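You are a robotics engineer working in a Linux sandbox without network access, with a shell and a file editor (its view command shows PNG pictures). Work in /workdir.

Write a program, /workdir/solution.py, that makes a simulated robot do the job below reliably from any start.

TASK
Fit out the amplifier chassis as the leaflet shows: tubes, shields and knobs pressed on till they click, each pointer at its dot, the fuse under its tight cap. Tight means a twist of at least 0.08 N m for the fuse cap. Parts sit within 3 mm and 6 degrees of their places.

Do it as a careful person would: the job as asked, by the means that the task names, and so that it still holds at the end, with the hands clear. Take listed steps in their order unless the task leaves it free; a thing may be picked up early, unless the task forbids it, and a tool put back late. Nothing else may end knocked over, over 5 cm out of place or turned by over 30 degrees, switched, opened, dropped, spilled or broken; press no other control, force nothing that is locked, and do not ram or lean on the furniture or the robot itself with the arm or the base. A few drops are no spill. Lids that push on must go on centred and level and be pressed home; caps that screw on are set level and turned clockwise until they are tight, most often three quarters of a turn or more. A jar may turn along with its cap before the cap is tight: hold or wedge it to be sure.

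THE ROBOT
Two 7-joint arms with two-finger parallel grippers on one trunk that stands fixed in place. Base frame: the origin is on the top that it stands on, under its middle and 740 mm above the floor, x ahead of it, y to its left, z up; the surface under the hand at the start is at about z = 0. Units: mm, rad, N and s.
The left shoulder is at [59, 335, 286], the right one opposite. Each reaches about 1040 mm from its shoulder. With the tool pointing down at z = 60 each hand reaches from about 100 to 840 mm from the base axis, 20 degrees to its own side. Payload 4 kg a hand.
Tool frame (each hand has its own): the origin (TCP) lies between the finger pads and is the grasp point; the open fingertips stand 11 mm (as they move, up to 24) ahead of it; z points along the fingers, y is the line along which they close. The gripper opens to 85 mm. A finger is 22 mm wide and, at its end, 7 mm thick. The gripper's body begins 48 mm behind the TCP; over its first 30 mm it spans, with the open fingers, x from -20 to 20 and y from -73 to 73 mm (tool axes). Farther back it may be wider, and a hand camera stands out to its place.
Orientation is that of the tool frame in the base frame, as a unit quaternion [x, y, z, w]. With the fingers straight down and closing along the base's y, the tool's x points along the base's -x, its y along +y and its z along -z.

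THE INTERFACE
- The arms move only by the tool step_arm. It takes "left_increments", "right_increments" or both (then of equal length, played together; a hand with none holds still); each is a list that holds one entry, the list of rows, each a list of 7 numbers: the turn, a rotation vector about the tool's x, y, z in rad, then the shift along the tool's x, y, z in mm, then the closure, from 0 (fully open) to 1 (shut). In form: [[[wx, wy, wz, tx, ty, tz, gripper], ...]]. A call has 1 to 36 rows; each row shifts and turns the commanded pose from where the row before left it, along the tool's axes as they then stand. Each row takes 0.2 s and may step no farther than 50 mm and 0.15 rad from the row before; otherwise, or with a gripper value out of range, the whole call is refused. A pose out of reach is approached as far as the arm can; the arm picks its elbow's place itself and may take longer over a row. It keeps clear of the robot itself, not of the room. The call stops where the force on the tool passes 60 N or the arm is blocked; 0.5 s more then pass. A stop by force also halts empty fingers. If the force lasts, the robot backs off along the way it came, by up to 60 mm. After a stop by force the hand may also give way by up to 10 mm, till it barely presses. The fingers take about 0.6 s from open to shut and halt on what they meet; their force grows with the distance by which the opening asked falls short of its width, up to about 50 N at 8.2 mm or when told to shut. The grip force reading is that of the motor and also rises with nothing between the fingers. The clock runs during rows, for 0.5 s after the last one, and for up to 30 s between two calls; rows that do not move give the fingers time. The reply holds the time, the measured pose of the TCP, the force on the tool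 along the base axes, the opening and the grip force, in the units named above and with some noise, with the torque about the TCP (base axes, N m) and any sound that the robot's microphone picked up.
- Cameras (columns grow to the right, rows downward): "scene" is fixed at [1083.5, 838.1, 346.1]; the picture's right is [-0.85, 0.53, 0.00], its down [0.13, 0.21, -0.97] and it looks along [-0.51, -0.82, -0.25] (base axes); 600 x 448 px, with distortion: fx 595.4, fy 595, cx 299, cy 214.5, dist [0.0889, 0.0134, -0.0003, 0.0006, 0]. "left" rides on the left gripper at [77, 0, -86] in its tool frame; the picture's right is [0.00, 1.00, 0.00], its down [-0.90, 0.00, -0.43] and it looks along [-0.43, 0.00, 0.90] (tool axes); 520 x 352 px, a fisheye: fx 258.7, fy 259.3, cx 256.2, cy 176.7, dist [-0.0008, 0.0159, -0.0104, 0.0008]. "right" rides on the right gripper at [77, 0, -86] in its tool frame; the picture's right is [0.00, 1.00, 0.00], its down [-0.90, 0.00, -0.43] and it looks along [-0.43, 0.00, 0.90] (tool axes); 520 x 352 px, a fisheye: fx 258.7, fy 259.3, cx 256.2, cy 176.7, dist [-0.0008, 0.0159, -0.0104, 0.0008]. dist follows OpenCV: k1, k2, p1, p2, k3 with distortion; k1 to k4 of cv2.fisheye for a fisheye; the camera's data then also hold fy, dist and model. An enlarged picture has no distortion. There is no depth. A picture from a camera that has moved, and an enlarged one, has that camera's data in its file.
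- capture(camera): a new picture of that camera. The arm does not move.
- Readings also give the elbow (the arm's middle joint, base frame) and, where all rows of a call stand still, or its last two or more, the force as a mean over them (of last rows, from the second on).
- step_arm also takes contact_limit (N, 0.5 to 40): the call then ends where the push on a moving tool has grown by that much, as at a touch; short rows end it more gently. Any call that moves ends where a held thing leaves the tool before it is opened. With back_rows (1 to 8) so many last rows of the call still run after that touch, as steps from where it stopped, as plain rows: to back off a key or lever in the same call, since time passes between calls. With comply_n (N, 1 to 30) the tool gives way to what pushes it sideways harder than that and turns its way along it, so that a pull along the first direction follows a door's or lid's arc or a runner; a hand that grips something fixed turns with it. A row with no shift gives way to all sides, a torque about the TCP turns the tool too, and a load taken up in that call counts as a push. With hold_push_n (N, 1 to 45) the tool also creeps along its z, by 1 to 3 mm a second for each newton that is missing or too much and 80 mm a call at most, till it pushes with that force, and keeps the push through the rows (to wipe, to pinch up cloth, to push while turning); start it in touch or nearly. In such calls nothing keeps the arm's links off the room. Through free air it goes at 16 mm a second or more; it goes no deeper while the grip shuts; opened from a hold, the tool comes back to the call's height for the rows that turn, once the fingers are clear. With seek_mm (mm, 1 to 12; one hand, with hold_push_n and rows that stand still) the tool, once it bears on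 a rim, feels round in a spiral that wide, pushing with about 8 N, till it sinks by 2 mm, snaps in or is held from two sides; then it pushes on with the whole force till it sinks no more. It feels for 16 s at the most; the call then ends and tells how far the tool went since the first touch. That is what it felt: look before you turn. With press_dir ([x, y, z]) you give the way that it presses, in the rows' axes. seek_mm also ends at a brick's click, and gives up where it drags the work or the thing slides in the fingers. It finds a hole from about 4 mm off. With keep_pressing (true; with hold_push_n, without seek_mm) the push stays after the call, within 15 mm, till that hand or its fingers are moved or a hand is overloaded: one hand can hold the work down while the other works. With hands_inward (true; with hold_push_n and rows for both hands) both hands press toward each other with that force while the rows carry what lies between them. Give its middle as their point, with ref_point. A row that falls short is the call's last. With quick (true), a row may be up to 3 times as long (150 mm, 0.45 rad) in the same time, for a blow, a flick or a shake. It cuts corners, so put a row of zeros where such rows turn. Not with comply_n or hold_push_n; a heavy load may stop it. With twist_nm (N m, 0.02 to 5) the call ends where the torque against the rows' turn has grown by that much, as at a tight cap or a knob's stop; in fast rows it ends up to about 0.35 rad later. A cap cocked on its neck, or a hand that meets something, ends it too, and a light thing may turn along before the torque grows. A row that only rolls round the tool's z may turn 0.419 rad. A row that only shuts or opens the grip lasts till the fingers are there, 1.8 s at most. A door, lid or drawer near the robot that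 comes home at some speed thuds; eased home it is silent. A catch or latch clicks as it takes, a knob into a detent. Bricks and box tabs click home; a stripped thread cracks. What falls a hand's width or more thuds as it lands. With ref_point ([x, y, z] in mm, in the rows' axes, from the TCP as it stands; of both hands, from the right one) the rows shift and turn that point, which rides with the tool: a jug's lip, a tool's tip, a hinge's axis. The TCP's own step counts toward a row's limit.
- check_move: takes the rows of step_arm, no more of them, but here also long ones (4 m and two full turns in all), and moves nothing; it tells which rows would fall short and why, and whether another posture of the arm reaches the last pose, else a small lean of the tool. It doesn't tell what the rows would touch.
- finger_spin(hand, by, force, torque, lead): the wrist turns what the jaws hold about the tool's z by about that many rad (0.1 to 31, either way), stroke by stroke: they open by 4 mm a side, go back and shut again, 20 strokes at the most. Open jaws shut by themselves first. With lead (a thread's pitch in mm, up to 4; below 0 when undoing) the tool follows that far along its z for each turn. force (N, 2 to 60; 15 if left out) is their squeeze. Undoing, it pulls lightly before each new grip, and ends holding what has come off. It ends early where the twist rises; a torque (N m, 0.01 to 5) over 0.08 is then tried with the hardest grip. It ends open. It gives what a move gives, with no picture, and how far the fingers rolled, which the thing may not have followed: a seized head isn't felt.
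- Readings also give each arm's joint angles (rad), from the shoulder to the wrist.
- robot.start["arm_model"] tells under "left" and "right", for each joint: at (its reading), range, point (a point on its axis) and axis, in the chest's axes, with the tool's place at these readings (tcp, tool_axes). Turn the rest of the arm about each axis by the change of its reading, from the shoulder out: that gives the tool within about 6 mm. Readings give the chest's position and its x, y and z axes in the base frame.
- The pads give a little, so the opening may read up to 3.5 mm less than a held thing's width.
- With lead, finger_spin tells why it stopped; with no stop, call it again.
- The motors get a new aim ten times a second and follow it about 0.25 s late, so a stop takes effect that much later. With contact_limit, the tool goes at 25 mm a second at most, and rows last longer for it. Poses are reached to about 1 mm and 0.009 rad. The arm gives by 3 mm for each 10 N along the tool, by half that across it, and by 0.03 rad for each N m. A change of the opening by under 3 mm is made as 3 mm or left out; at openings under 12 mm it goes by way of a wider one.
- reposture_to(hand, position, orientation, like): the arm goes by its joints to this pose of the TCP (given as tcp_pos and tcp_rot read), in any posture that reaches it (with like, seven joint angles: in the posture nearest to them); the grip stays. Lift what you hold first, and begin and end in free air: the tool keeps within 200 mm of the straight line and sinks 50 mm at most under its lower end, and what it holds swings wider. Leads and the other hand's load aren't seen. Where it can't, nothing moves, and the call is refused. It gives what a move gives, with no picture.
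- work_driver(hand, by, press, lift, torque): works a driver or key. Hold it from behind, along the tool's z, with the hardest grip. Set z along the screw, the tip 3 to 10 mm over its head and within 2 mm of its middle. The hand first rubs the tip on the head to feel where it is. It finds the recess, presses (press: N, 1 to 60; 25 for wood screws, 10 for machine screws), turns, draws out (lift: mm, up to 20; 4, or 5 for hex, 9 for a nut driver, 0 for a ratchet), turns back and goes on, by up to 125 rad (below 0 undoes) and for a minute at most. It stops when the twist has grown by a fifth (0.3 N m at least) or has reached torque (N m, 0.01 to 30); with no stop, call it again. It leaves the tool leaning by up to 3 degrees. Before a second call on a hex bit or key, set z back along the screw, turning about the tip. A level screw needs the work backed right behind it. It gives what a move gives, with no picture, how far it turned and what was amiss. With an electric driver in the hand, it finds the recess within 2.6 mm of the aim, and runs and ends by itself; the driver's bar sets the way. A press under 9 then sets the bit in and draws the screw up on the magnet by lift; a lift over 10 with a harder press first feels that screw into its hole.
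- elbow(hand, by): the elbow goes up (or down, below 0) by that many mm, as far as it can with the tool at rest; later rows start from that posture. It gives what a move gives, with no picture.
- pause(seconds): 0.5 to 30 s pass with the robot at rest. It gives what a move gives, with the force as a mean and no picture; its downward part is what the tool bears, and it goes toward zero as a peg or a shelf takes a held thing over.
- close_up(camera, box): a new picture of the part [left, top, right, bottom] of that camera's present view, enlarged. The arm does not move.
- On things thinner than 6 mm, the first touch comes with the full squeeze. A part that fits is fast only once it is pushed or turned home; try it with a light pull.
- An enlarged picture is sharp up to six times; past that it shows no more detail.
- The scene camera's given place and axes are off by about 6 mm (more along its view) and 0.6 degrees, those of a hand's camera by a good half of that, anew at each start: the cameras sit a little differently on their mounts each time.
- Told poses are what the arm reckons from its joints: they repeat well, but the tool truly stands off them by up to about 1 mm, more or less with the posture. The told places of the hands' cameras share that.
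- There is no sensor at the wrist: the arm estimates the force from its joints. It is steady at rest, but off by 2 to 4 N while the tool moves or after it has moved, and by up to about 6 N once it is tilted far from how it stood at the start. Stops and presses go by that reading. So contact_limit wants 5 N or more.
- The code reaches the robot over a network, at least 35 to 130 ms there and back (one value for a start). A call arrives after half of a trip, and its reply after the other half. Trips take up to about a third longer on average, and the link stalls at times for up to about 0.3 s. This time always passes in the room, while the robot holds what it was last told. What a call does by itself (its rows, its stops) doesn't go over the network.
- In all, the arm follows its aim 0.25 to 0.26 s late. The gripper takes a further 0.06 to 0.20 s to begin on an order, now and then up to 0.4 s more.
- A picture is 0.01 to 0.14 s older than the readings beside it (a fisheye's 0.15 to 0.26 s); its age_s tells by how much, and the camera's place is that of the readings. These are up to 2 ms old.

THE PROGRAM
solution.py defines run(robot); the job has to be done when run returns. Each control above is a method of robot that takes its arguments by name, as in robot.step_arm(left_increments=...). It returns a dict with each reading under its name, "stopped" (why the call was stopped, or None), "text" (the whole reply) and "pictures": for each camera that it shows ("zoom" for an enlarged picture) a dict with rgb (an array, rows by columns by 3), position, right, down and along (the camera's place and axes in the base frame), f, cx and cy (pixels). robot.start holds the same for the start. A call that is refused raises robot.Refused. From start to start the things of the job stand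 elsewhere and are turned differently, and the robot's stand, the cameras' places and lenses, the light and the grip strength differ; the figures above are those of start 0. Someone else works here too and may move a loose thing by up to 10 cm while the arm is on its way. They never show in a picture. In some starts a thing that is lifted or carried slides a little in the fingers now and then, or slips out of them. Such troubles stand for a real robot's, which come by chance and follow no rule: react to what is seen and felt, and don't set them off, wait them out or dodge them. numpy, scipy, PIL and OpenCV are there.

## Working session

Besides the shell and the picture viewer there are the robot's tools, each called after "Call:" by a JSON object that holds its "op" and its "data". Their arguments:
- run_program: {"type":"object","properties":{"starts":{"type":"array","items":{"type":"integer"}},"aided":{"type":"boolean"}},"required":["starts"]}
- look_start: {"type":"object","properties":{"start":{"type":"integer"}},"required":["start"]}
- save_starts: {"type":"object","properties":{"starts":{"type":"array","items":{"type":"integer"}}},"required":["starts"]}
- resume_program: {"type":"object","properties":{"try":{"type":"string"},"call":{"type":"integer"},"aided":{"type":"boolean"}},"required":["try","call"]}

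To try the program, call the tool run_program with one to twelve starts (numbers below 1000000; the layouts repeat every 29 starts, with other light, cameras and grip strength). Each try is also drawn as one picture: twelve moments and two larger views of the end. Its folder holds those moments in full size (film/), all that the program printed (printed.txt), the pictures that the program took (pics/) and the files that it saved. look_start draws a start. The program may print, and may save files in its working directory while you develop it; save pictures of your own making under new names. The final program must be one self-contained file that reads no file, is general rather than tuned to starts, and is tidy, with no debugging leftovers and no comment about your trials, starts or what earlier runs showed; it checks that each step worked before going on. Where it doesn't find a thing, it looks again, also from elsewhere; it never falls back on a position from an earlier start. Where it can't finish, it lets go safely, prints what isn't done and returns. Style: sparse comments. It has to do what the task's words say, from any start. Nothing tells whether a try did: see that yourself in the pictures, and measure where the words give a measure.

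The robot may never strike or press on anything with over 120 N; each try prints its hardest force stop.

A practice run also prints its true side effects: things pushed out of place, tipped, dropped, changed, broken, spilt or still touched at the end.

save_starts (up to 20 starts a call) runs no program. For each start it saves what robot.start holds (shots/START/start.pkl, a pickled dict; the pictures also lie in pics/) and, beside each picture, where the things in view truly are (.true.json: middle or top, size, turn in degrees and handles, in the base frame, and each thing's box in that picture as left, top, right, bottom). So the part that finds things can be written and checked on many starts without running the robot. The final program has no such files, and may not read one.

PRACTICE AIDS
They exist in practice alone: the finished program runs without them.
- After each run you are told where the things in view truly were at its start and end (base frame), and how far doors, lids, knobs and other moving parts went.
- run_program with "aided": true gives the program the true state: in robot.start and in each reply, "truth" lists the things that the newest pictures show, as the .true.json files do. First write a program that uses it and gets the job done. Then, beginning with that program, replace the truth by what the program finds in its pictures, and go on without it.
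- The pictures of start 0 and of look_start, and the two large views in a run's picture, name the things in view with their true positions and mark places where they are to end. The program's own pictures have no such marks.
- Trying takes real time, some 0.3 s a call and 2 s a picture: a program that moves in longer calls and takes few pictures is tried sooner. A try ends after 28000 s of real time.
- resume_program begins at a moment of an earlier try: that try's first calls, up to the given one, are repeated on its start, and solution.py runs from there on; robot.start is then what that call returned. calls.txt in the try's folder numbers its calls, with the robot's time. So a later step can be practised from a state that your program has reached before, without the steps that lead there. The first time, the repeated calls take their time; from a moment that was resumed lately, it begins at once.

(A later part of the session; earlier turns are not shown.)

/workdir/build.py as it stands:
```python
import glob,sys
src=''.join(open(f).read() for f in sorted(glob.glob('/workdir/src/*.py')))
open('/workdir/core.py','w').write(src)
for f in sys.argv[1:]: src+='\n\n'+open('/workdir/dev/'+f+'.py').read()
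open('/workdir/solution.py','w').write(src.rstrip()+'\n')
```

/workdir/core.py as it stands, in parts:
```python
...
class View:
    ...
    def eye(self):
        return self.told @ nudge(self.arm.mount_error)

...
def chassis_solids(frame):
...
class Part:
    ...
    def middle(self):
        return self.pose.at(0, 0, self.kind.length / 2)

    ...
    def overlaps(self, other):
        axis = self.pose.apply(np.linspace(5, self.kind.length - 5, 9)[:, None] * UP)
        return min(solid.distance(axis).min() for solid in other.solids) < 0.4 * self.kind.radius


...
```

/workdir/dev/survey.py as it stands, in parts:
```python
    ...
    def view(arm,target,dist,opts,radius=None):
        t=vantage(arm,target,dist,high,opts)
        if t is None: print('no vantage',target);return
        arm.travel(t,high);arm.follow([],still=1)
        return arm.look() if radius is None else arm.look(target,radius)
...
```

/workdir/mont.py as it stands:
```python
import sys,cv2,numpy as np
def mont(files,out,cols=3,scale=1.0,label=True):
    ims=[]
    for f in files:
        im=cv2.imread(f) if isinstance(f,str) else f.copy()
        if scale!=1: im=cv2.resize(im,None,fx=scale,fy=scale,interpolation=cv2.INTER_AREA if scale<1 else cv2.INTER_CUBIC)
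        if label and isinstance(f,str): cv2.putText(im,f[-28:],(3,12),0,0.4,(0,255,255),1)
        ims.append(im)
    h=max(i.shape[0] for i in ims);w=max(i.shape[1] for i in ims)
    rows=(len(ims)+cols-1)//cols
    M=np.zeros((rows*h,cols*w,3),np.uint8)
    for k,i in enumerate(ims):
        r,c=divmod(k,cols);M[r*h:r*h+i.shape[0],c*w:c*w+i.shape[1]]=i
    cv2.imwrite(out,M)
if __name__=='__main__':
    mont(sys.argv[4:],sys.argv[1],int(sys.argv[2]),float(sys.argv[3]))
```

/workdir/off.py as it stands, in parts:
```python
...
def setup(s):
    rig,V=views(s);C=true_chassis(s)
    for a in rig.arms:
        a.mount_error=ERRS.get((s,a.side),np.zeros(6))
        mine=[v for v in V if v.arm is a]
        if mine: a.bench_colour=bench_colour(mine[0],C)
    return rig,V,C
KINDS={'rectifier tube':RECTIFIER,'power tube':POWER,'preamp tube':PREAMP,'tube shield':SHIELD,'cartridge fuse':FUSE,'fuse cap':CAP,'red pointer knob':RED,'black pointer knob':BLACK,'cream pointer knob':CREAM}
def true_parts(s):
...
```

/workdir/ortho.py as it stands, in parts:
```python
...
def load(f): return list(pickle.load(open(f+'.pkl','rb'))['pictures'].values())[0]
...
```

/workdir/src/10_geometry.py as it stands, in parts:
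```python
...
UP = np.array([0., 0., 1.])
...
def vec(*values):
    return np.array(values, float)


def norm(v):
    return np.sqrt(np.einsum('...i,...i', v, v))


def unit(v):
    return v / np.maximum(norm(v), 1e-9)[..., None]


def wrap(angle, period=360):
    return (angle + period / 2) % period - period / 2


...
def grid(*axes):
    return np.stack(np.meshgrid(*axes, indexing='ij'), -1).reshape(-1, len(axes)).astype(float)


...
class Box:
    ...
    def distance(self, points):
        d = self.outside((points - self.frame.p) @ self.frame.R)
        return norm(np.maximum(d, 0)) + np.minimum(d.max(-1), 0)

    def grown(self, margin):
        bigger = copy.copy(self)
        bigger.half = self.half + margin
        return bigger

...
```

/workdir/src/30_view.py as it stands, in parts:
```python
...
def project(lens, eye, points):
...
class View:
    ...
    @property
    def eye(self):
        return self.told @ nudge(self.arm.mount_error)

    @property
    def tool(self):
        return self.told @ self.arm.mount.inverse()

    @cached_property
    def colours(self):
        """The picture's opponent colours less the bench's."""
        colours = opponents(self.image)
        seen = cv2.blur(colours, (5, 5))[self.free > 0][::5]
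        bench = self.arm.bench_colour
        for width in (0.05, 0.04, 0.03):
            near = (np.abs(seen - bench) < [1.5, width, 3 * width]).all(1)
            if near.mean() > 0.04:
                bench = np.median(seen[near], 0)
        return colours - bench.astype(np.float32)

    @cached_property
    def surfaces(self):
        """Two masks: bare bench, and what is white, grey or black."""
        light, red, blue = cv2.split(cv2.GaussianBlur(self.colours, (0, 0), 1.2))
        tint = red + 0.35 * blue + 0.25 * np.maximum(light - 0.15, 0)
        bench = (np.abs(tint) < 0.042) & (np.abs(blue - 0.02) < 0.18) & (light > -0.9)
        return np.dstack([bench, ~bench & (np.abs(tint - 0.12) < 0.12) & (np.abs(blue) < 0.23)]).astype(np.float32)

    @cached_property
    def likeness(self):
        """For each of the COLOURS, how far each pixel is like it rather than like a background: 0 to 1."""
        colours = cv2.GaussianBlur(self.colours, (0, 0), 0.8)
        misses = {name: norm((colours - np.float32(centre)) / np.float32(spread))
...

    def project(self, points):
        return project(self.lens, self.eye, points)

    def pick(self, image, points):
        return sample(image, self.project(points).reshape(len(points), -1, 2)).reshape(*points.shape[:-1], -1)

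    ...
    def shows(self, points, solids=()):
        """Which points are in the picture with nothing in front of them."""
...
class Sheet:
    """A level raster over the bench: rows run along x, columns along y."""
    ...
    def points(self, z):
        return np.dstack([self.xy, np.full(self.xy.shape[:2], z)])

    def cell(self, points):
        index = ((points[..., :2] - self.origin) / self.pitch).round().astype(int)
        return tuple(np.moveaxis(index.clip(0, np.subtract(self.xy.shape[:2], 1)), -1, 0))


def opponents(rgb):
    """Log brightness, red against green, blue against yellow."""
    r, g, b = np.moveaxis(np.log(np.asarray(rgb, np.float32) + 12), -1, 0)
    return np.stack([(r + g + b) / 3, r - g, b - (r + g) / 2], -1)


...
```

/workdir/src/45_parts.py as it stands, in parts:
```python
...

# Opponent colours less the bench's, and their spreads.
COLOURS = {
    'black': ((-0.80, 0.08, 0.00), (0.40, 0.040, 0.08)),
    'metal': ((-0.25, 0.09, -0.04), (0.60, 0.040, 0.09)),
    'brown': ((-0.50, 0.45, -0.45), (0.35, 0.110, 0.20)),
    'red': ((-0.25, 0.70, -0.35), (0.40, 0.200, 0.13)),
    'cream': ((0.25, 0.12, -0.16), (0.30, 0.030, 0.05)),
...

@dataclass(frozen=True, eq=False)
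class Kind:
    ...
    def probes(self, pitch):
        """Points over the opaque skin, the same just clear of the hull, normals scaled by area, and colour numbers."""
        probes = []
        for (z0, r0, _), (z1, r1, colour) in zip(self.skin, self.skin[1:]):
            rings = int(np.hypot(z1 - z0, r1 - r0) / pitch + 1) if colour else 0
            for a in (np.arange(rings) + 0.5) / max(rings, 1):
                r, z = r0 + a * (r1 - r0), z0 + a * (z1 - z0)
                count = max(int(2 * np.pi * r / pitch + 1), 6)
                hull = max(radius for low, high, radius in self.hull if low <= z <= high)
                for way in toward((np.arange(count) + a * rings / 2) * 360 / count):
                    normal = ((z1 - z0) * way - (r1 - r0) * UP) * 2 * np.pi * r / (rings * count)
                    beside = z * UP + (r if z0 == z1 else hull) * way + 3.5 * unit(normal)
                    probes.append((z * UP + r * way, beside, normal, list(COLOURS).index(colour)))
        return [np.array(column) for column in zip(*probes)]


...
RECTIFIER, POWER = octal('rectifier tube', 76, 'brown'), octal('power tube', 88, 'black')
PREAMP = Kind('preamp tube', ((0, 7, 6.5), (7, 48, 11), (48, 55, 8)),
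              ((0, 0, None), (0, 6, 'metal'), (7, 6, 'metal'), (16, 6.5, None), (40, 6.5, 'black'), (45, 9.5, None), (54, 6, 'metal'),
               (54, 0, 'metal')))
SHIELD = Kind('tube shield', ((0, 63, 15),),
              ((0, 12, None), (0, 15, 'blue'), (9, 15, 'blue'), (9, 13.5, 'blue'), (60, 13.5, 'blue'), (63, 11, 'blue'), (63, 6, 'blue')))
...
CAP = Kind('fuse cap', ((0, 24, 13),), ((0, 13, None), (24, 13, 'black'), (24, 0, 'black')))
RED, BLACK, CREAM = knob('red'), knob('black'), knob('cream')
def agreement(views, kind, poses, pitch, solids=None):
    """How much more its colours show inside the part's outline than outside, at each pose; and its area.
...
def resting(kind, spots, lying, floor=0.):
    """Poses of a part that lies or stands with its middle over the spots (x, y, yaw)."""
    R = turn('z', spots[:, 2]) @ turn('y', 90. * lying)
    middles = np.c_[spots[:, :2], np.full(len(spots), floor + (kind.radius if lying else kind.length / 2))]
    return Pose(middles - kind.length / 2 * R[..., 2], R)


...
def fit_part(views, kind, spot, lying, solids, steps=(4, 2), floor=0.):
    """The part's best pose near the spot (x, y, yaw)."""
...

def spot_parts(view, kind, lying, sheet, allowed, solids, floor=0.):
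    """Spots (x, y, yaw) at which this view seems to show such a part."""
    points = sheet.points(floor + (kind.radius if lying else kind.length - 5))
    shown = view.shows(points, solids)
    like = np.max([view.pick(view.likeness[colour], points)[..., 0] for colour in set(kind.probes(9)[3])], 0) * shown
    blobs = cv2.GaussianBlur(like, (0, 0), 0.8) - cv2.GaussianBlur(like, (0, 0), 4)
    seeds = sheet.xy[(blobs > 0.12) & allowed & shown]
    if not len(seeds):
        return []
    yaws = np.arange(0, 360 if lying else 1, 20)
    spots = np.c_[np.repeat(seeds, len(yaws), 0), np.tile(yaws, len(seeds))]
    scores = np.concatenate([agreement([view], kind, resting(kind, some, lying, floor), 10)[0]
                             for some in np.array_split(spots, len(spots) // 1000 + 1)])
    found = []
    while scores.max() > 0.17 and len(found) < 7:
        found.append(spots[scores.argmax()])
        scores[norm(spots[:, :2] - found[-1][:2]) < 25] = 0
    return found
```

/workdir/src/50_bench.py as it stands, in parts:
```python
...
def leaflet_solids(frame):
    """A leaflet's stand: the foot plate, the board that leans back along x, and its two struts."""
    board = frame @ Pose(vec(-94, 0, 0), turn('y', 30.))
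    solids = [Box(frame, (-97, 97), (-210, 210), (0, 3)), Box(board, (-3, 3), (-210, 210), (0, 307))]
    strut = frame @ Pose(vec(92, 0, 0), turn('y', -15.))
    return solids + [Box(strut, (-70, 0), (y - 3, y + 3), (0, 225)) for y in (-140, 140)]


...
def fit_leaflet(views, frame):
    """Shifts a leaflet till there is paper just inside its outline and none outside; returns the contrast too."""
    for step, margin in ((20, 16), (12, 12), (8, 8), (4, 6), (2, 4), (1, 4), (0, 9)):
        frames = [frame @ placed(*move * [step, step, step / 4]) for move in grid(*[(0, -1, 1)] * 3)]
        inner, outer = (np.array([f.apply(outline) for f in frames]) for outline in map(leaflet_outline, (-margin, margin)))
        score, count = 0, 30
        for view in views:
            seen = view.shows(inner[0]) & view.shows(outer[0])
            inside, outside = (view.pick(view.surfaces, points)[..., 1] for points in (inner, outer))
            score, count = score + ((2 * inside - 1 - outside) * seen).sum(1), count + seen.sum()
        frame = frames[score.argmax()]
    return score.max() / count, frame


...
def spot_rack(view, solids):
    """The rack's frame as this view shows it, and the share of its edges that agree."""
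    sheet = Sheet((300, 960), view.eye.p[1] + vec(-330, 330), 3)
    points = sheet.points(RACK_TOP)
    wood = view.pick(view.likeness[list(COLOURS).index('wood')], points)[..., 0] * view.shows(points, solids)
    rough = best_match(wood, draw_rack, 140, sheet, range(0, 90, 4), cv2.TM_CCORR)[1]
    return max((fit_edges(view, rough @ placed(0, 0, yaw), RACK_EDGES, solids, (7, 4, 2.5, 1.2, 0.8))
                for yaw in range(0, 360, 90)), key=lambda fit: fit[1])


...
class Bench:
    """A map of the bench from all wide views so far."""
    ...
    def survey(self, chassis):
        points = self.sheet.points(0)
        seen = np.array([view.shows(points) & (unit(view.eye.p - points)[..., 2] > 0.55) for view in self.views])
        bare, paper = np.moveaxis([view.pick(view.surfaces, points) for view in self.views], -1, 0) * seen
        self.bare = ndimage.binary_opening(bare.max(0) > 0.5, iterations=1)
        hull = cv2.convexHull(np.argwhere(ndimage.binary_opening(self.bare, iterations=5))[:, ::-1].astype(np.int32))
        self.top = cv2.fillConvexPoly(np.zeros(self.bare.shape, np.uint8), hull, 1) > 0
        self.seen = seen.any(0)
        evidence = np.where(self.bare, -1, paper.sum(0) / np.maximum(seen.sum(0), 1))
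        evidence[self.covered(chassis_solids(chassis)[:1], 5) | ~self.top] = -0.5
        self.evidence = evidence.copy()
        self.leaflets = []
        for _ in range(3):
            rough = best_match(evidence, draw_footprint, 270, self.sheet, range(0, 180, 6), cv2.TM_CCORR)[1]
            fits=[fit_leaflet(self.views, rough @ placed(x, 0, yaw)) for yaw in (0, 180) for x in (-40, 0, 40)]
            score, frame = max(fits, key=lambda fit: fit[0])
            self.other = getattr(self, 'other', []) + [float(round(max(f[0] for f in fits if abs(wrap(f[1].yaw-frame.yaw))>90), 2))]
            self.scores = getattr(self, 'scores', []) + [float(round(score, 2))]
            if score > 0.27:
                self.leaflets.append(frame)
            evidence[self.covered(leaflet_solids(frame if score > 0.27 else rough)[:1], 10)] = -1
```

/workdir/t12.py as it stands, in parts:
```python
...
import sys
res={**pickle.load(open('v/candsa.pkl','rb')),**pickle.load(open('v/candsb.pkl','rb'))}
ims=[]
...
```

View /workdir/v/m.png

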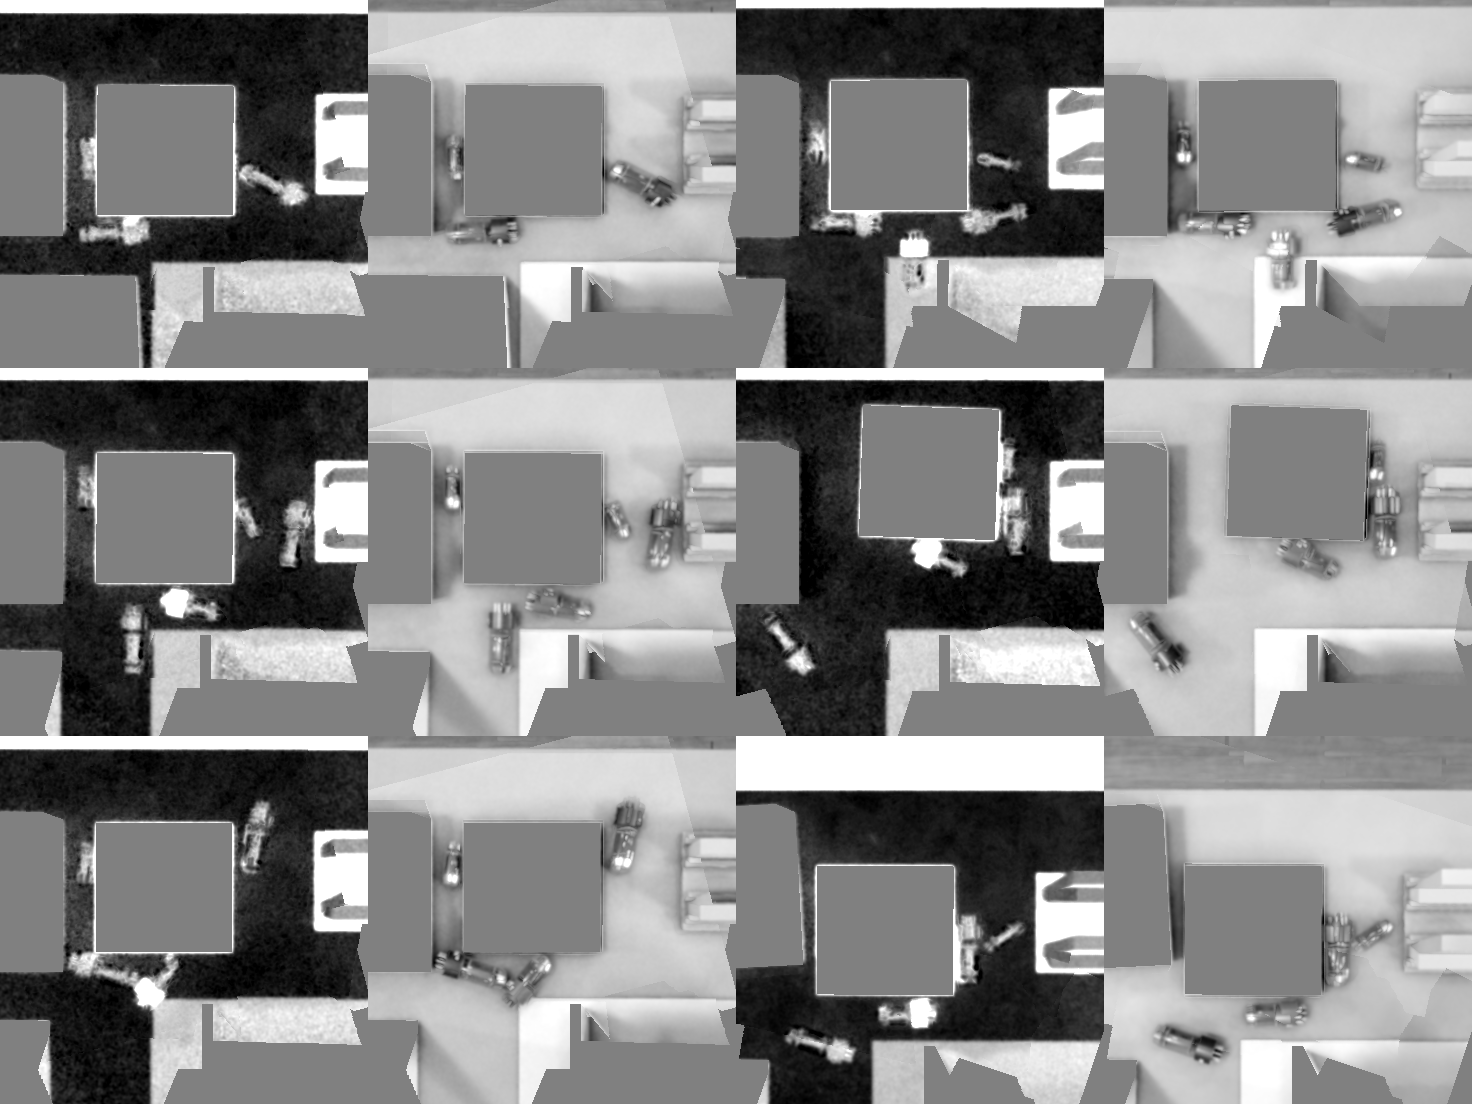

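```bash
cd /workdir && python3 - <<'E'
p='/workdir/src/45_parts.py';s=open(p).read()
a=s.index("# Opponent colours less");b=s.index("@dataclass(frozen")
s=s[:a]+"\n"+s[b:]
s=s.replace("list(COLOURS).index(colour)","colour").replace("and colour numbers","and colours")
a=s.index('def spot_parts')
s=s[:a]+'''def spot_parts(views, kind, lying, seeds, floor=0.):
    """Spots (x, y, yaw) among the seeds at which a view seems to show such a part."""
    yaws = np.arange(0, 360 if lying else 1, 15)
    spots = np.c_[np.repeat(seeds, len(yaws), 0), np.tile(yaws, len(seeds))]
    scores = np.concatenate([agreement(views, kind, resting(kind, some, lying, floor), 10)[0]
                             for some in np.array_split(spots, len(spots) // 1000 + 1)])
    found = []
    while scores.max() > 0.17 and len(found) < 9:
        found.append(spots[scores.argmax()])
        scores[(norm(spots[:, :2] - found[-1][:2]) < 20) & (np.abs(wrap(spots[:, 2] - found[-1][2], 180)) < 40)] = 0
    return found
'''
open(p,'w').write(s)
p='/workdir/src/30_view.py';s=open(p).read()
a=s.index("    @cached_property\n    def surfaces");b=s.index("    def project(self")
s=s[:a]+'''    @cached_property
    def likeness(self):
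        """For each named colour, how like it each pixel is, from 0 to 1."""
        light, red, blue = cv2.split(cv2.GaussianBlur(self.colours, (0, 0), 1.1))
        tint = red + 0.25 * blue
        glare = tint + 0.1 * blue + 0.25 * np.maximum(light - 0.15, 0)
        grey = band(tint, 0.02, 0.065, 0.16, 0.21) * band(blue, -0.27, -0.18, 0.2, 0.3)
        return dict(bench=band(glare, -0.06, -0.025, 0.025, 0.06) * band(blue, -0.2, -0.12, 0.16, 0.24),
                    paper=band(glare, 0.025, 0.06, 0.2, 0.28) * band(blue, -0.28, -0.18, 0.18, 0.28),
                    wood=band(red, 0.1, 0.16, 0.34, 0.42) * band(blue, -0.7, -0.55, -0.28, -0.18),
                    metal=grey, black=grey * np.clip(0.5 - 1.3 * light, 0.3, 1),
                    cream=band(red, 0.04, 0.08, 0.17, 0.22) * band(blue, -0.3, -0.24, -0.11, -0.06) * np.clip(1 + 2 * light, 0, 1),
                    brown=band(red, 0.25, 0.38, 0.62, 0.8) * np.clip(0.3 - 3 * light, 0, 1),
                    red=band(red, 0.3, 0.5, 2, 3) * band(blue, -0.65, -0.52, 0, 0.1),
                    blue=band(red, -2, -1, -0.3, -0.15) * band(blue, 0.3, 0.5, 2, 3))

'''+s[b:]
s=s.replace('''def opponents(rgb):''','''def band(values, a, b, c, d):
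    """Rises from 0 at a to 1 at b, and falls from c to d."""
    return np.clip(np.minimum((values - a) / (b - a), (d - values) / (d - c)), 0, 1)


def opponents(rgb):''')
s=s.replace(".reshape(*points.shape[:-1], -1)",".reshape(points.shape[:-1] + image.shape[2:])")
open(p,'w').write(s)
p='/workdir/src/50_bench.py';s=open(p).read()
s=s.replace("view.pick(view.surfaces, points)[..., 1]","view.pick(view.likeness['paper'], points)")
s=s.replace("view.pick(view.likeness[list(COLOURS).index('wood')], points)[..., 0] *","0.9 * view.pick(view.likeness['wood'], points) *")
s=s.replace("        bare, paper = np.moveaxis([view.pick(view.surfaces, points) for view in self.views], -1, 0) * seen\n","        bare, paper = ([view.pick(view.likeness[name], points) for view in self.views] * seen for name in ('bench', 'paper'))\n")
open(p,'w').write(s)
E
cat > t10.py <<'E'
from off import *
import sys,time
res={}
for s in map(int,sys.argv[2:] or range(29)):
    rig,V,C=setup(s);Z=[v for v in V if v.lens.get('model')!='fisheye'][1:]
    B=Bench(C);B.views=[v for v in V if v.lens.get('model')=='fisheye'];B.survey(C)
    t0=time.time()
    solids=chassis_solids(C)[:5]+[x.grown(5) for f in B.leaflets for x in leaflet_solids(f)[1:]+[Box(f,(-60,80),(-150,150),(0,12))]]
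    rack,share=max((spot_rack(v,solids) for v in Z[2:]),key=lambda f:f[1]);rack.p[2]=0
    rb=Box(rack,(-80,80),(-85,85),(0,20));solids.append(rb)
    sheet=Sheet((300,900),C.p[1]+vec(-600,600),4)
    P=sheet.points(11)
    seen=np.array([v.shows(P,solids) for v in Z])
    fused={c:np.where(seen,[v.pick(v.likeness[c],P) for v in Z],1).min(0)*seen.any(0) for c in Z[0].likeness}
    stand=ndimage.binary_dilation(ndimage.binary_closing(ndimage.binary_opening(fused['wood']>.5,iterations=1),iterations=5),iterations=1)
    allowed=ndimage.binary_erosion(B.top,iterations=5)[B.sheet.cell(P)]&(np.min([x.distance(P) for x in solids],0)>4)&~stand
    plate=np.min([leaflet_solids(f)[0].distance(P-9*UP) for f in B.leaflets],0)<4
    cands=[]
    for kind,col in ((RECTIFIER,'metal'),(POWER,'metal'),(PREAMP,'metal'),(SHIELD,'blue'),(CAP,'black'),(RED,'red'),(BLACK,'black'),(CREAM,'cream')):
        m=cv2.GaussianBlur(np.where(plate,2*fused['black']-1,fused['metal']).clip(0)+(kind is RECTIFIER)*fused['brown'] if col=='metal' else fused[col],(0,0),1)
        seeds=sheet.xy[(m>0.3)&allowed]
        if not len(seeds): continue
        for lying in ((False,True) if kind.length>40 else (False,)):
            for sp in spot_parts(Z,kind,lying,seeds):
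                vs=[v for v in Z if v.shows(vec(*sp[:2],15)[None],solids)[0]]
                if vs: cands+=[fit_part(vs,kind,sp+[0,0,f],lying,solids) for f in ((0,180) if lying else (0,))]
    res[s]=dict(rack=rack,leaflets=B.leaflets,cands=[(c.kind.name,c.pose,c.score,c.area) for c in cands])
    print(s,round(share,2),len(cands),B.scores,[round(f.yaw) for f in B.leaflets],round(time.time()-t0,1),flush=True)
pickle.dump(res,open(f'v/cands{sys.argv[1]}.pkl','wb'))
E
python3 build.py; export OMP_NUM_THREADS=1 OPENBLAS_NUM_THREADS=1; (python3 t10.py a $(seq 0 14) > v/a.txt &  python3 t10.py b $(seq 15 28) > v/b.txt; wait); cat v/a.txt v/b.txt | tr '\n' ';' ;echo; python3 t11.py | grep -v "as \(black knob\|fuse cap\)"
```

```text
0 0.71 123 [0.58, 0.51, -0.06] [0, -180] 6.3;1 0.68 125 [0.54, 0.52, 0.01] [-1, -178] 5.5;2 0.7 122 [0.52, 0.56, -0.53] [0, -179] 6.1;3 0.75 123 [0.55, 0.49, 0.1] [0, 179] 7.1;4 0.7 118 [0.41, 0.52, -0.02] [0, 180] 8.3;5 0.71 124 [0.54, 0.58, -0.04] [0, 180] 8.3;6 0.7 118 [0.47, 0.5, -0.02] [0, 177] 7.8;7 0.8 120 [0.49, 0.54, -0.03] [0, -179] 6.8;8 0.91 129 [0.51, 0.49, 0.06] [0, 179] 9.3;9 0.62 123 [0.57, 0.52, -0.48] [0, 174] 7.1;10 0.61 116 [0.58, 0.55, -0.1] [0, 180] 5.8;11 0.9 124 [0.46, 0.49, -0.03] [0, 179] 7.9;12 0.72 123 [0.51, 0.48, -0.06] [-1, -179] 7.8;13 0.72 117 [0.53, 0.48, 0.07] [0, 180] 7.6;14 0.8 123 [0.52, 0.5, -0.75] [-180, 0] 7.9;15 0.69 125 [0.53, 0.47, -0.64] [-1, 177] 6.7;16 0.49 109 [0.49, 0.45, -0.13] [0, 179] 4.7;17 0.9 133 [0.47, 0.49, -0.22] [0, -180] 7.9;18 0.73 125 [0.57, 0.54, -0.1] [0, 178] 6.2;19 0.66 118 [0.51, 0.47, 0.02] [0, 180] 6.4;20 0.68 118 [0.55, 0.54, -0.06] [0, -179] 8.0;21 0.82 129 [0.53, 0.5, -0.46] [0, 180] 7.0;22 0.8 127 [0.53, 0.5, -0.07] [0, 180] 8.7;23 0.8 117 [0.56, 0.61, -0.4] [0, 178] 8.0;24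 0.61 128 [0.62, 0.44, -0.47] [0, 180] 7.5;25 0.7 122 [0.54, 0.5, -0.05] [0, 180] 7.3;26 0.8 128 [0.46, 0.44, 0.14] [0, 180] 7.4;27 0.73 125 [0.52, 0.41, -0.45] [-1, -179] 8.0;28 0.71 122 [0.54, 0.55, 0.15] [-1, 179] 6.9;
     ('black knob', False, 'as preamp tubeL') 42 [(-0.07, 24), (-0.07, 24), (-0.08, 15), (-0.08, 15)]
     ('black knob', False, 'as preamp tubeS') 54 [(0.15, 3), (0.12, 26), (0.11, 24), (0.04, 5)]
     ('black knob', False, 'false') 32 [(0.58, 16, [384, -134]), (0.47, 16, [404, -136]), (0.44, 3, [588, -82]), (0.43, 5, [632, -492])]
('black knob', False, 'true') 58 [(0.0, 0), (0.0, 6), (0.0, 28), (0.35, 3), (0.51, 7)] 0.66
     ('cream knob', False, 'false') 55 [(0.45, 9, [432, 64]), (0.44, 27, [336, 169]), (0.44, 9, [382, 204]), (0.39, 5, [384, -152])]
('cream knob', False, 'true') 29 [(0.0, 7), (0.0, 23), (0.62, 8), (0.71, 20), (0.77, 25)] 0.83
     ('fuse cap', False, 'as preamp tubeL') 106 [(-0.06, 3), (-0.09, 4), (-0.1, 22), (-0.1, 13)]
     ('fuse cap', False, 'as preamp tubeS') 29 [(-0.02, 3), (-0.03, 13), (-0.05, 22), (-0.05, 4)]
     ('fuse cap', False, 'false') 29 [(0.55, 16, [388, -136]), (0.53, 16, [404, -136]), (0.48, 5, [632, -490]), (0.46, 20, [688, -523])]
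('fuse cap', False, 'true') 29 [(0.64, 4), (0.64, 13), (0.64, 22), (0.65, 3), (0.65, 15)] 0.68
     ('power tube', False, 'false') 188 [(0.47, 3, [588, -74]), (0.47, 0, [514, 430]), (0.46, 26, [546, 862]), (0.44, 20, [688, -523])]
('power tube', False, 'true') 1 [(0.44, 21)] 0.44
     ('power tube', True, 'as power tubeS') 61 [(0.05, 12), (0.05, 12), (0.03, 23), (-0.01, 17)]
     ('power tube', True, 'as preamp tubeL') 244 [(0.21, 6), (0.2, 27), (0.2, 6), (0.18, 7)]
     ('power tube', True, 'as preamp tubeS') 60 [(0.02, 6), (0.01, 23), (-0.0, 28), (-0.0, 21)]
     ('power tube', True, 'as rectifier tubeL') 235 [(-0.01, 22), (-0.05, 22), (-0.07, 8), (-0.07, 1)]
     ('power tube', True, 'false') 218 [(0.46, 28, [662, -24]), (0.46, 15, [660, -76]), (0.45, 8, [712, -125]), (0.45, 3, [588, -70])]
('power tube', True, 'true') 46 [(0.43, 5), (0.43, 6), (0.44, 22), (0.46, 8), (0.47, 23)] 0.53
     ('preamp tube', False, 'false') 86 [(0.69, 16, [400, -140]), (0.64, 21, [550, 176]), (0.62, 5, [632, -484]), (0.59, 10, [788, 236])]
     ('preamp tube', True, 'false') 32 [(0.81, 16, [400, -136]), (0.81, 16, [400, -136]), (0.8, 16, [400, -136]), (0.78, 16, [394, -136])]
('preamp tube', True, 'true') 33 [(0.0, 6), (0.53, 18), (0.55, 15), (0.56, 13), (0.57, 2)] 0.63
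     ('rectifier tube', False, 'false') 115 [(0.41, 9, [638, 178]), (0.37, 20, [520, 333]), (0.33, 26, [580, -112]), (0.33, 8, [542, 679])]
     ('rectifier tube', True, 'as preamp tubeL') 25 [(0.12, 22), (0.08, 23), (0.06, 22), (0.03, 21)]
     ('rectifier tube', True, 'false') 107 [(0.38, 18, [826, 202]), (0.37, 3, [768, 826]), (0.35, 2, [632, -520]), (0.34, 2, [826, 374])]
('rectifier tube', True, 'true') 13 [(0.46, 8), (0.6, 15), (0.61, 17), (0.61, 27), (0.64, 7)] 0.64
     ('red knob', False, 'false') 1 [(0.18, 26, [586, -108])]
('red knob', False, 'true') 29 [(0.74, 16), (0.75, 3), (0.76, 14), (0.78, 4), (0.78, 20)] 0.83
     ('tube shield', False, 'as tube shieldL') 76 [(-0.0, 28), (-0.0, 28), (-0.03, 28), (-0.06, 28)]
('tube shield', False, 'true') 15 [(0.57, 4), (0.59, 23), (0.64, 9), (0.64, 15), (0.64, 24)] 0.68
     ('tube shield', True, 'as tube shieldS') 159 [(0.19, 25), (0.19, 25), (0.01, 7), (0.0, 7)]
('tube shield', True, 'true') 72 [(0.0, 16), (0.64, 25), (0.72, 7), (0.75, 4), (0.75, 20)] 0.81
```

```bash
cd /workdir && cat > t11.py <<'E'
from off import *
import sys
res={**pickle.load(open('v/candsa.pkl','rb')),**pickle.load(open('v/candsb.pkl','rb'))}
K={k.name:k for k in KINDS.values()}
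ims=[];off=float(sys.argv[1])
for s,r in sorted(res.items()):
    T=[t for t in true_parts(s) if not (t[1][2]>20 and (np.abs((t[1]-r['rack'].p)@r['rack'].R)[:2]<[80,85]).all())]
    cs=sorted([Part(K[n],p,sc,a) for n,p,sc,a in r['cands'] if sc>0.36],key=lambda c:-(c.score-off)*c.area**.5)
    sel=[]
    for c in cs:
        if not any(c.overlaps(o) or o.overlaps(c) for o in sel): sel.append(c)
    msg=[]
    same=lambda a,b:a is b or {a,b}=={CAP,BLACK}
    for k,c,lying,t in T:
        if not any(same(x.kind,k) and x.lying==lying and norm(x.middle-c)<10 for x in sel): msg.append(f'MISS {k.name[:7]}{"L" if lying else "S"}{c[:2]}')
    bad=[x for x in sel if not any(same(x.kind,k) and x.lying==lying and norm(x.middle-c)<10 for k,c,lying,t in T)]
    msg+=[f'{x.kind.name[:7]}{"L" if x.lying else "S"}{x.middle[:2].round()}{x.score:.2f}' for x in bad]
    if msg: print(s,*msg,sep=' | ')
    if len(sys.argv)>2 and bad:
        rig,V,C=setup(s);Z=[v for v in V if v.lens.get('model')!='fisheye'][1:]
        for x in [b for b in bad if b.score>.45]:
            v=max(Z,key=lambda v:v.shows(x.middle+grid((-20,0,20),(-20,0,20),[0])).sum()+unit(v.eye.p-x.middle)[2])
            sh=Sheet(x.middle[0]+vec(-70,70),x.middle[1]+vec(-70,70),0.8)
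            im=v.pick(v.lens['rgb'],sh.points(x.middle[2]))[::-1,::-1,::-1].copy()
            cv2.putText(im,f"{s} {x.kind.name[:6]} {x.score:.2f}",(2,12),0,0.4,(0,255,255),1);ims.append(im)
if ims: mont(ims,'v/m.png',9)
E
python3 t11.py 0.3 1
```

```text
0 | MISS black kS[517. 433.] | preamp S[514. 428.]0.66 | power tS[ 632. -576.]0.38 | preamp S[ 708. -504.]0.45
1 | power tL[656. -75.]0.40 | preamp S[582. -39.]0.49
2 | power tL[ 710. -544.]0.42 | preamp S[ 632. -534.]0.50
3 | MISS black kS[733. 695.] | power tS[588. -74.]0.47 | preamp S[732. 710.]0.49 | power tL[666. -22.]0.38
4 | MISS power tL[ 608. -169.] | preamp L[ 616. -206.]0.64 | preamp L[ 684. -538.]0.52 | preamp L[ 608. -152.]0.52 | preamp S[ 686. -440.]0.49 | preamp S[ 528. -226.]0.50 | preamp S[ 762. -530.]0.42
5 | MISS power tL[ 558. -230.] | preamp L[ 562. -210.]0.60 | preamp S[ 632. -484.]0.62 | preamp S[ 702. -484.]0.51 | preamp S[ 706. -500.]0.46 | preamp S[ 706. -552.]0.42 | cream kS[ 384. -152.]0.39
6 | MISS power tL[564. -25.] | MISS black kS[774. 529.] | preamp L[580. -26.]0.64 | power tL[ 710. -124.]0.42 | preamp S[636. -86.]0.49
7 | MISS power tL[ 634. -353.] | MISS cream kS[610. 297.] | preamp L[ 640. -364.]0.71 | preamp S[612. 312.]0.59 | power tS[ 522. -112.]0.42 | power tS[ 756. -526.]0.38 | preamp S[ 686. -438.]0.44 | preamp S[ 626. -334.]0.44
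8 | power tL[ 712. -125.]0.45 | power tS[634. -95.]0.41
9 | preamp S[ 706. -246.]0.52 | rectifiS[638. 178.]0.41 | cream kS[432.  64.]0.45 | cream kS[382. 204.]0.44 | power tS[ 630. -146.]0.39 | preamp S[ 706. -168.]0.47 | preamp S[ 706. -196.]0.44
10 | power tS[ 636. -574.]0.42
11 | power tS[ 684. -528.]0.41
12 | MISS power tL[ 499. -224.] | power tS[ 528. -227.]0.58 | preamp L[ 484. -225.]0.57
13 | power tL[ 638. -125.]0.43 | preamp S[ 710. -115.]0.37
14 | preamp S[ 696. -528.]0.43 | fuse caS[ 562. -486.]0.37 | preamp S[ 754. -528.]0.38
15 | power tL[660. -76.]0.46 | power tL[ 586. -116.]0.42 | power tS[584. -46.]0.39 | cream kS[352. 168.]0.38
16 | MISS tube shL[545. 187.] | preamp L[ 400. -136.]0.81 | preamp S[ 612. -512.]0.44 | preamp S[ 634. -488.]0.42
17 | power tL[ 690. -521.]0.38
18 | preamp L[ 630. -570.]0.46 | preamp S[ 708. -506.]0.46 | preamp S[ 708. -548.]0.40
19 | preamp L[ 714. -156.]0.52 | preamp S[ 712. -226.]0.42 | preamp S[ 712. -208.]0.40
20 | power tL[ 688. -515.]0.44 | preamp S[472. -89.]0.44 | rectifiS[520. 333.]0.37 | preamp S[ 756. -437.]0.43
21 | MISS power tL[ 412. -216.] | preamp L[ 404. -204.]0.65 | preamp S[ 706. -596.]0.52 | power tS[ 706. -574.]0.41 | preamp S[ 432. -246.]0.49 | preamp S[ 632. -488.]0.44
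22 | MISS power tL[ 606. -161.] | power tL[ 618. -122.]0.67 | preamp S[ 758. -454.]0.50 | preamp S[ 758. -470.]0.45 | preamp S[ 682. -480.]0.44 | fuse caS[ 596. -194.]0.39
23 | MISS power tL[569. 197.] | MISS tube shS[623. 632.] | MISS cream kS[600. 556.] | tube shL[624. 621.]0.65 | power tS[566. 167.]0.50 | preamp S[686. -79.]0.38
24 | MISS black kS[800. 249.] | preamp S[794. 257.]0.71 | power tS[ 636. -557.]0.43 | preamp S[ 636. -591.]0.50 | preamp S[ 634. -485.]0.47 | preamp S[ 702. -483.]0.43 | preamp S[ 710. -589.]0.44
25 | MISS tube shL[367. 334.] | tube shS[376. 336.]0.83 | preamp S[ 630. -594.]0.48 | preamp S[ 634. -488.]0.46 | power tL[ 706. -526.]0.37 | preamp S[ 704. -594.]0.43 | preamp S[ 628. -576.]0.41
26 | preamp L[ 568. -116.]0.54 | preamp S[560. -58.]0.51 | power tL[652. -88.]0.39
27 | MISS power tL[529.  16.] | preamp L[514.  21.]0.69 | preamp S[ 582. -143.]0.54 | preamp S[ 656. -143.]0.50 | preamp S[584. -37.]0.49 | power tL[658. -75.]0.38 | cream kS[336. 169.]0.44
28 | MISS tube shS[521. 736.] | MISS black kS[692. 634.] | tube shL[512. 724.]0.75 | power tL[662. -24.]0.46 | power tL[588. -64.]0.41 | power tS[584.   6.]0.37
```

View /workdir/v/m.png

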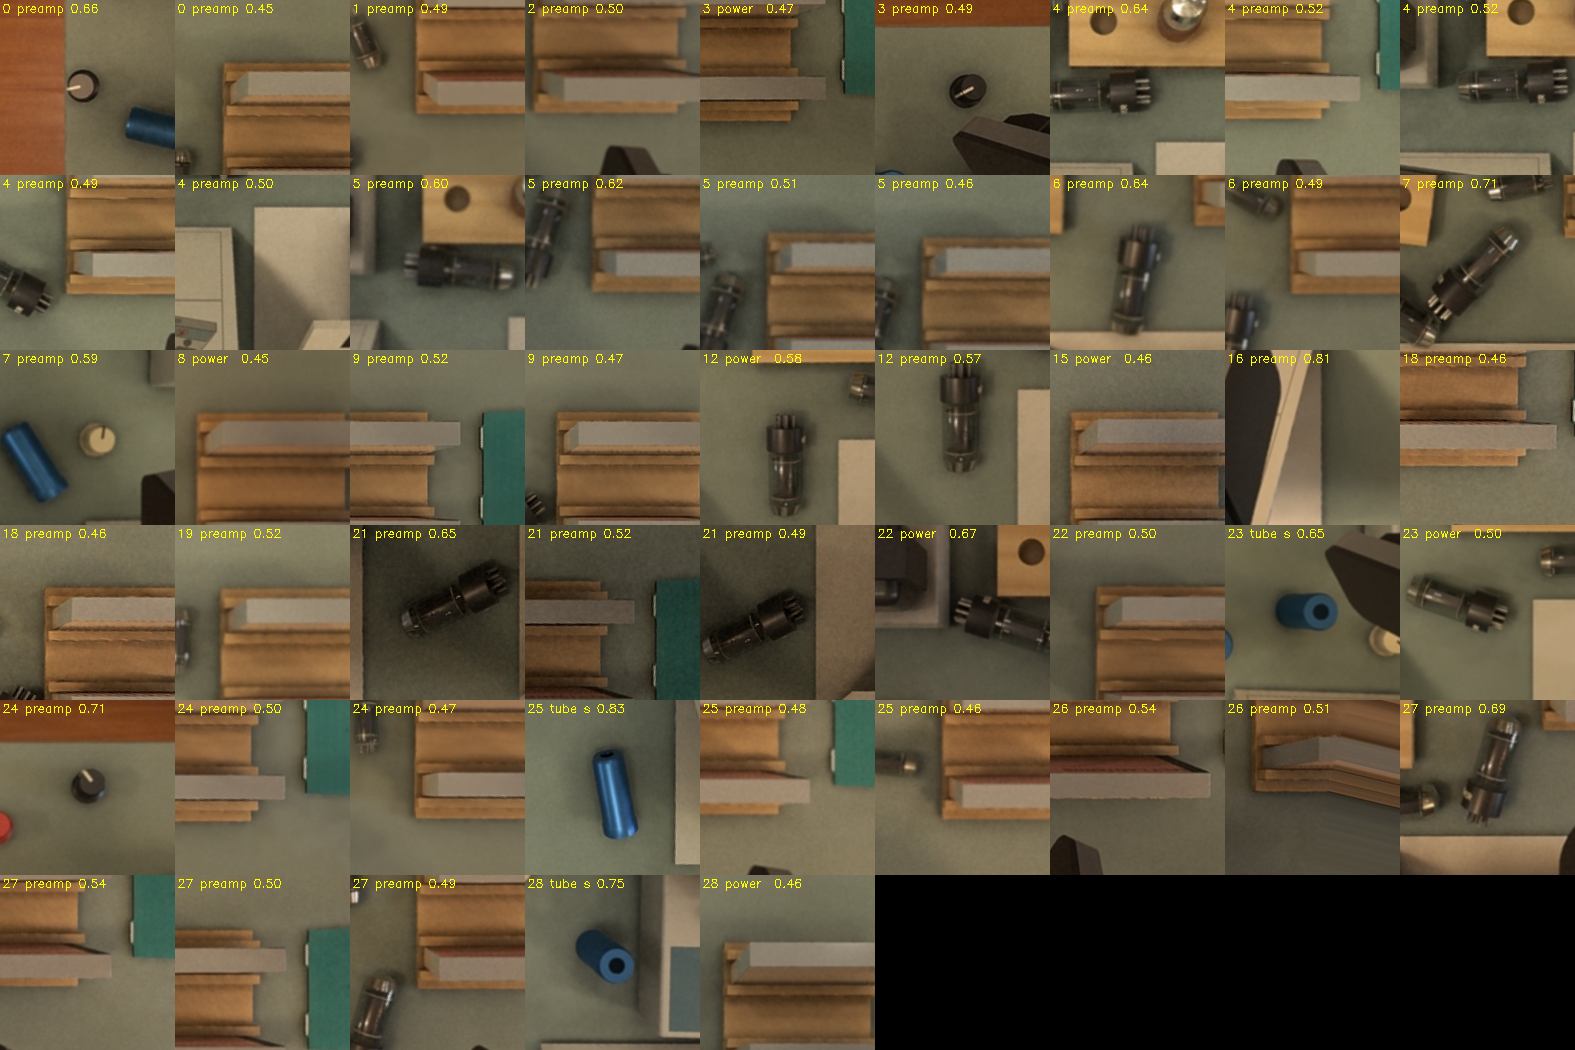

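```bash
cd /workdir && cat > t12.py <<'E'
from off import *
ims=[]
for s in (14,26):
    rig,V,C=setup(s);Z=[v for v in V if v.lens.get('model')!='fisheye'][1:]
    c={14:vec(725,-480),26:vec(625,-85)}[s]
    vs=[v for v in V if v.shows(np.c_[c+grid((-40,40),(-40,40)),[40]*4]).all()]
    print([(v.name[-7:],v.eye.p.round()) for v in vs])
    for z in (0,20,40,60,80):
        sh=Sheet(c[0]+vec(-100,100),c[1]+vec(-100,100),0.62)
        im=np.mean([v.pick(v.image,sh.points(z)) for v in vs],0).astype(np.uint8)[::-1,::-1,::-1].copy()
        cv2.putText(im,f"{s} z{z}",(2,12),0,0.4,(0,255,255),1);ims.append(im)
mont(ims,'v/m.png',5)
E
python3 t12.py
```

```text
[('007.pkl', array([456., 190., 601.])), ('008.pkl', array([ 454., -130.,  603.])), ('009.pkl', array([ 454., -413.,  604.])), ('012.pkl', array([ 704., -352.,  453.])), ('013.pkl', array([ 704., -352.,  453.])), ('015.pkl', array([ 574., -191.,  454.]))]
[('001.pkl', array([654., 258., 463.])), ('008.pkl', array([454., 279., 593.])), ('009.pkl', array([453.,  -3., 593.])), ('011.pkl', array([672., 249., 443.])), ('012.pkl', array([672.,  58., 443.])), ('013.pkl', array([672.,  58., 443.])), ('015.pkl', array([542., 218., 443.]))]
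```

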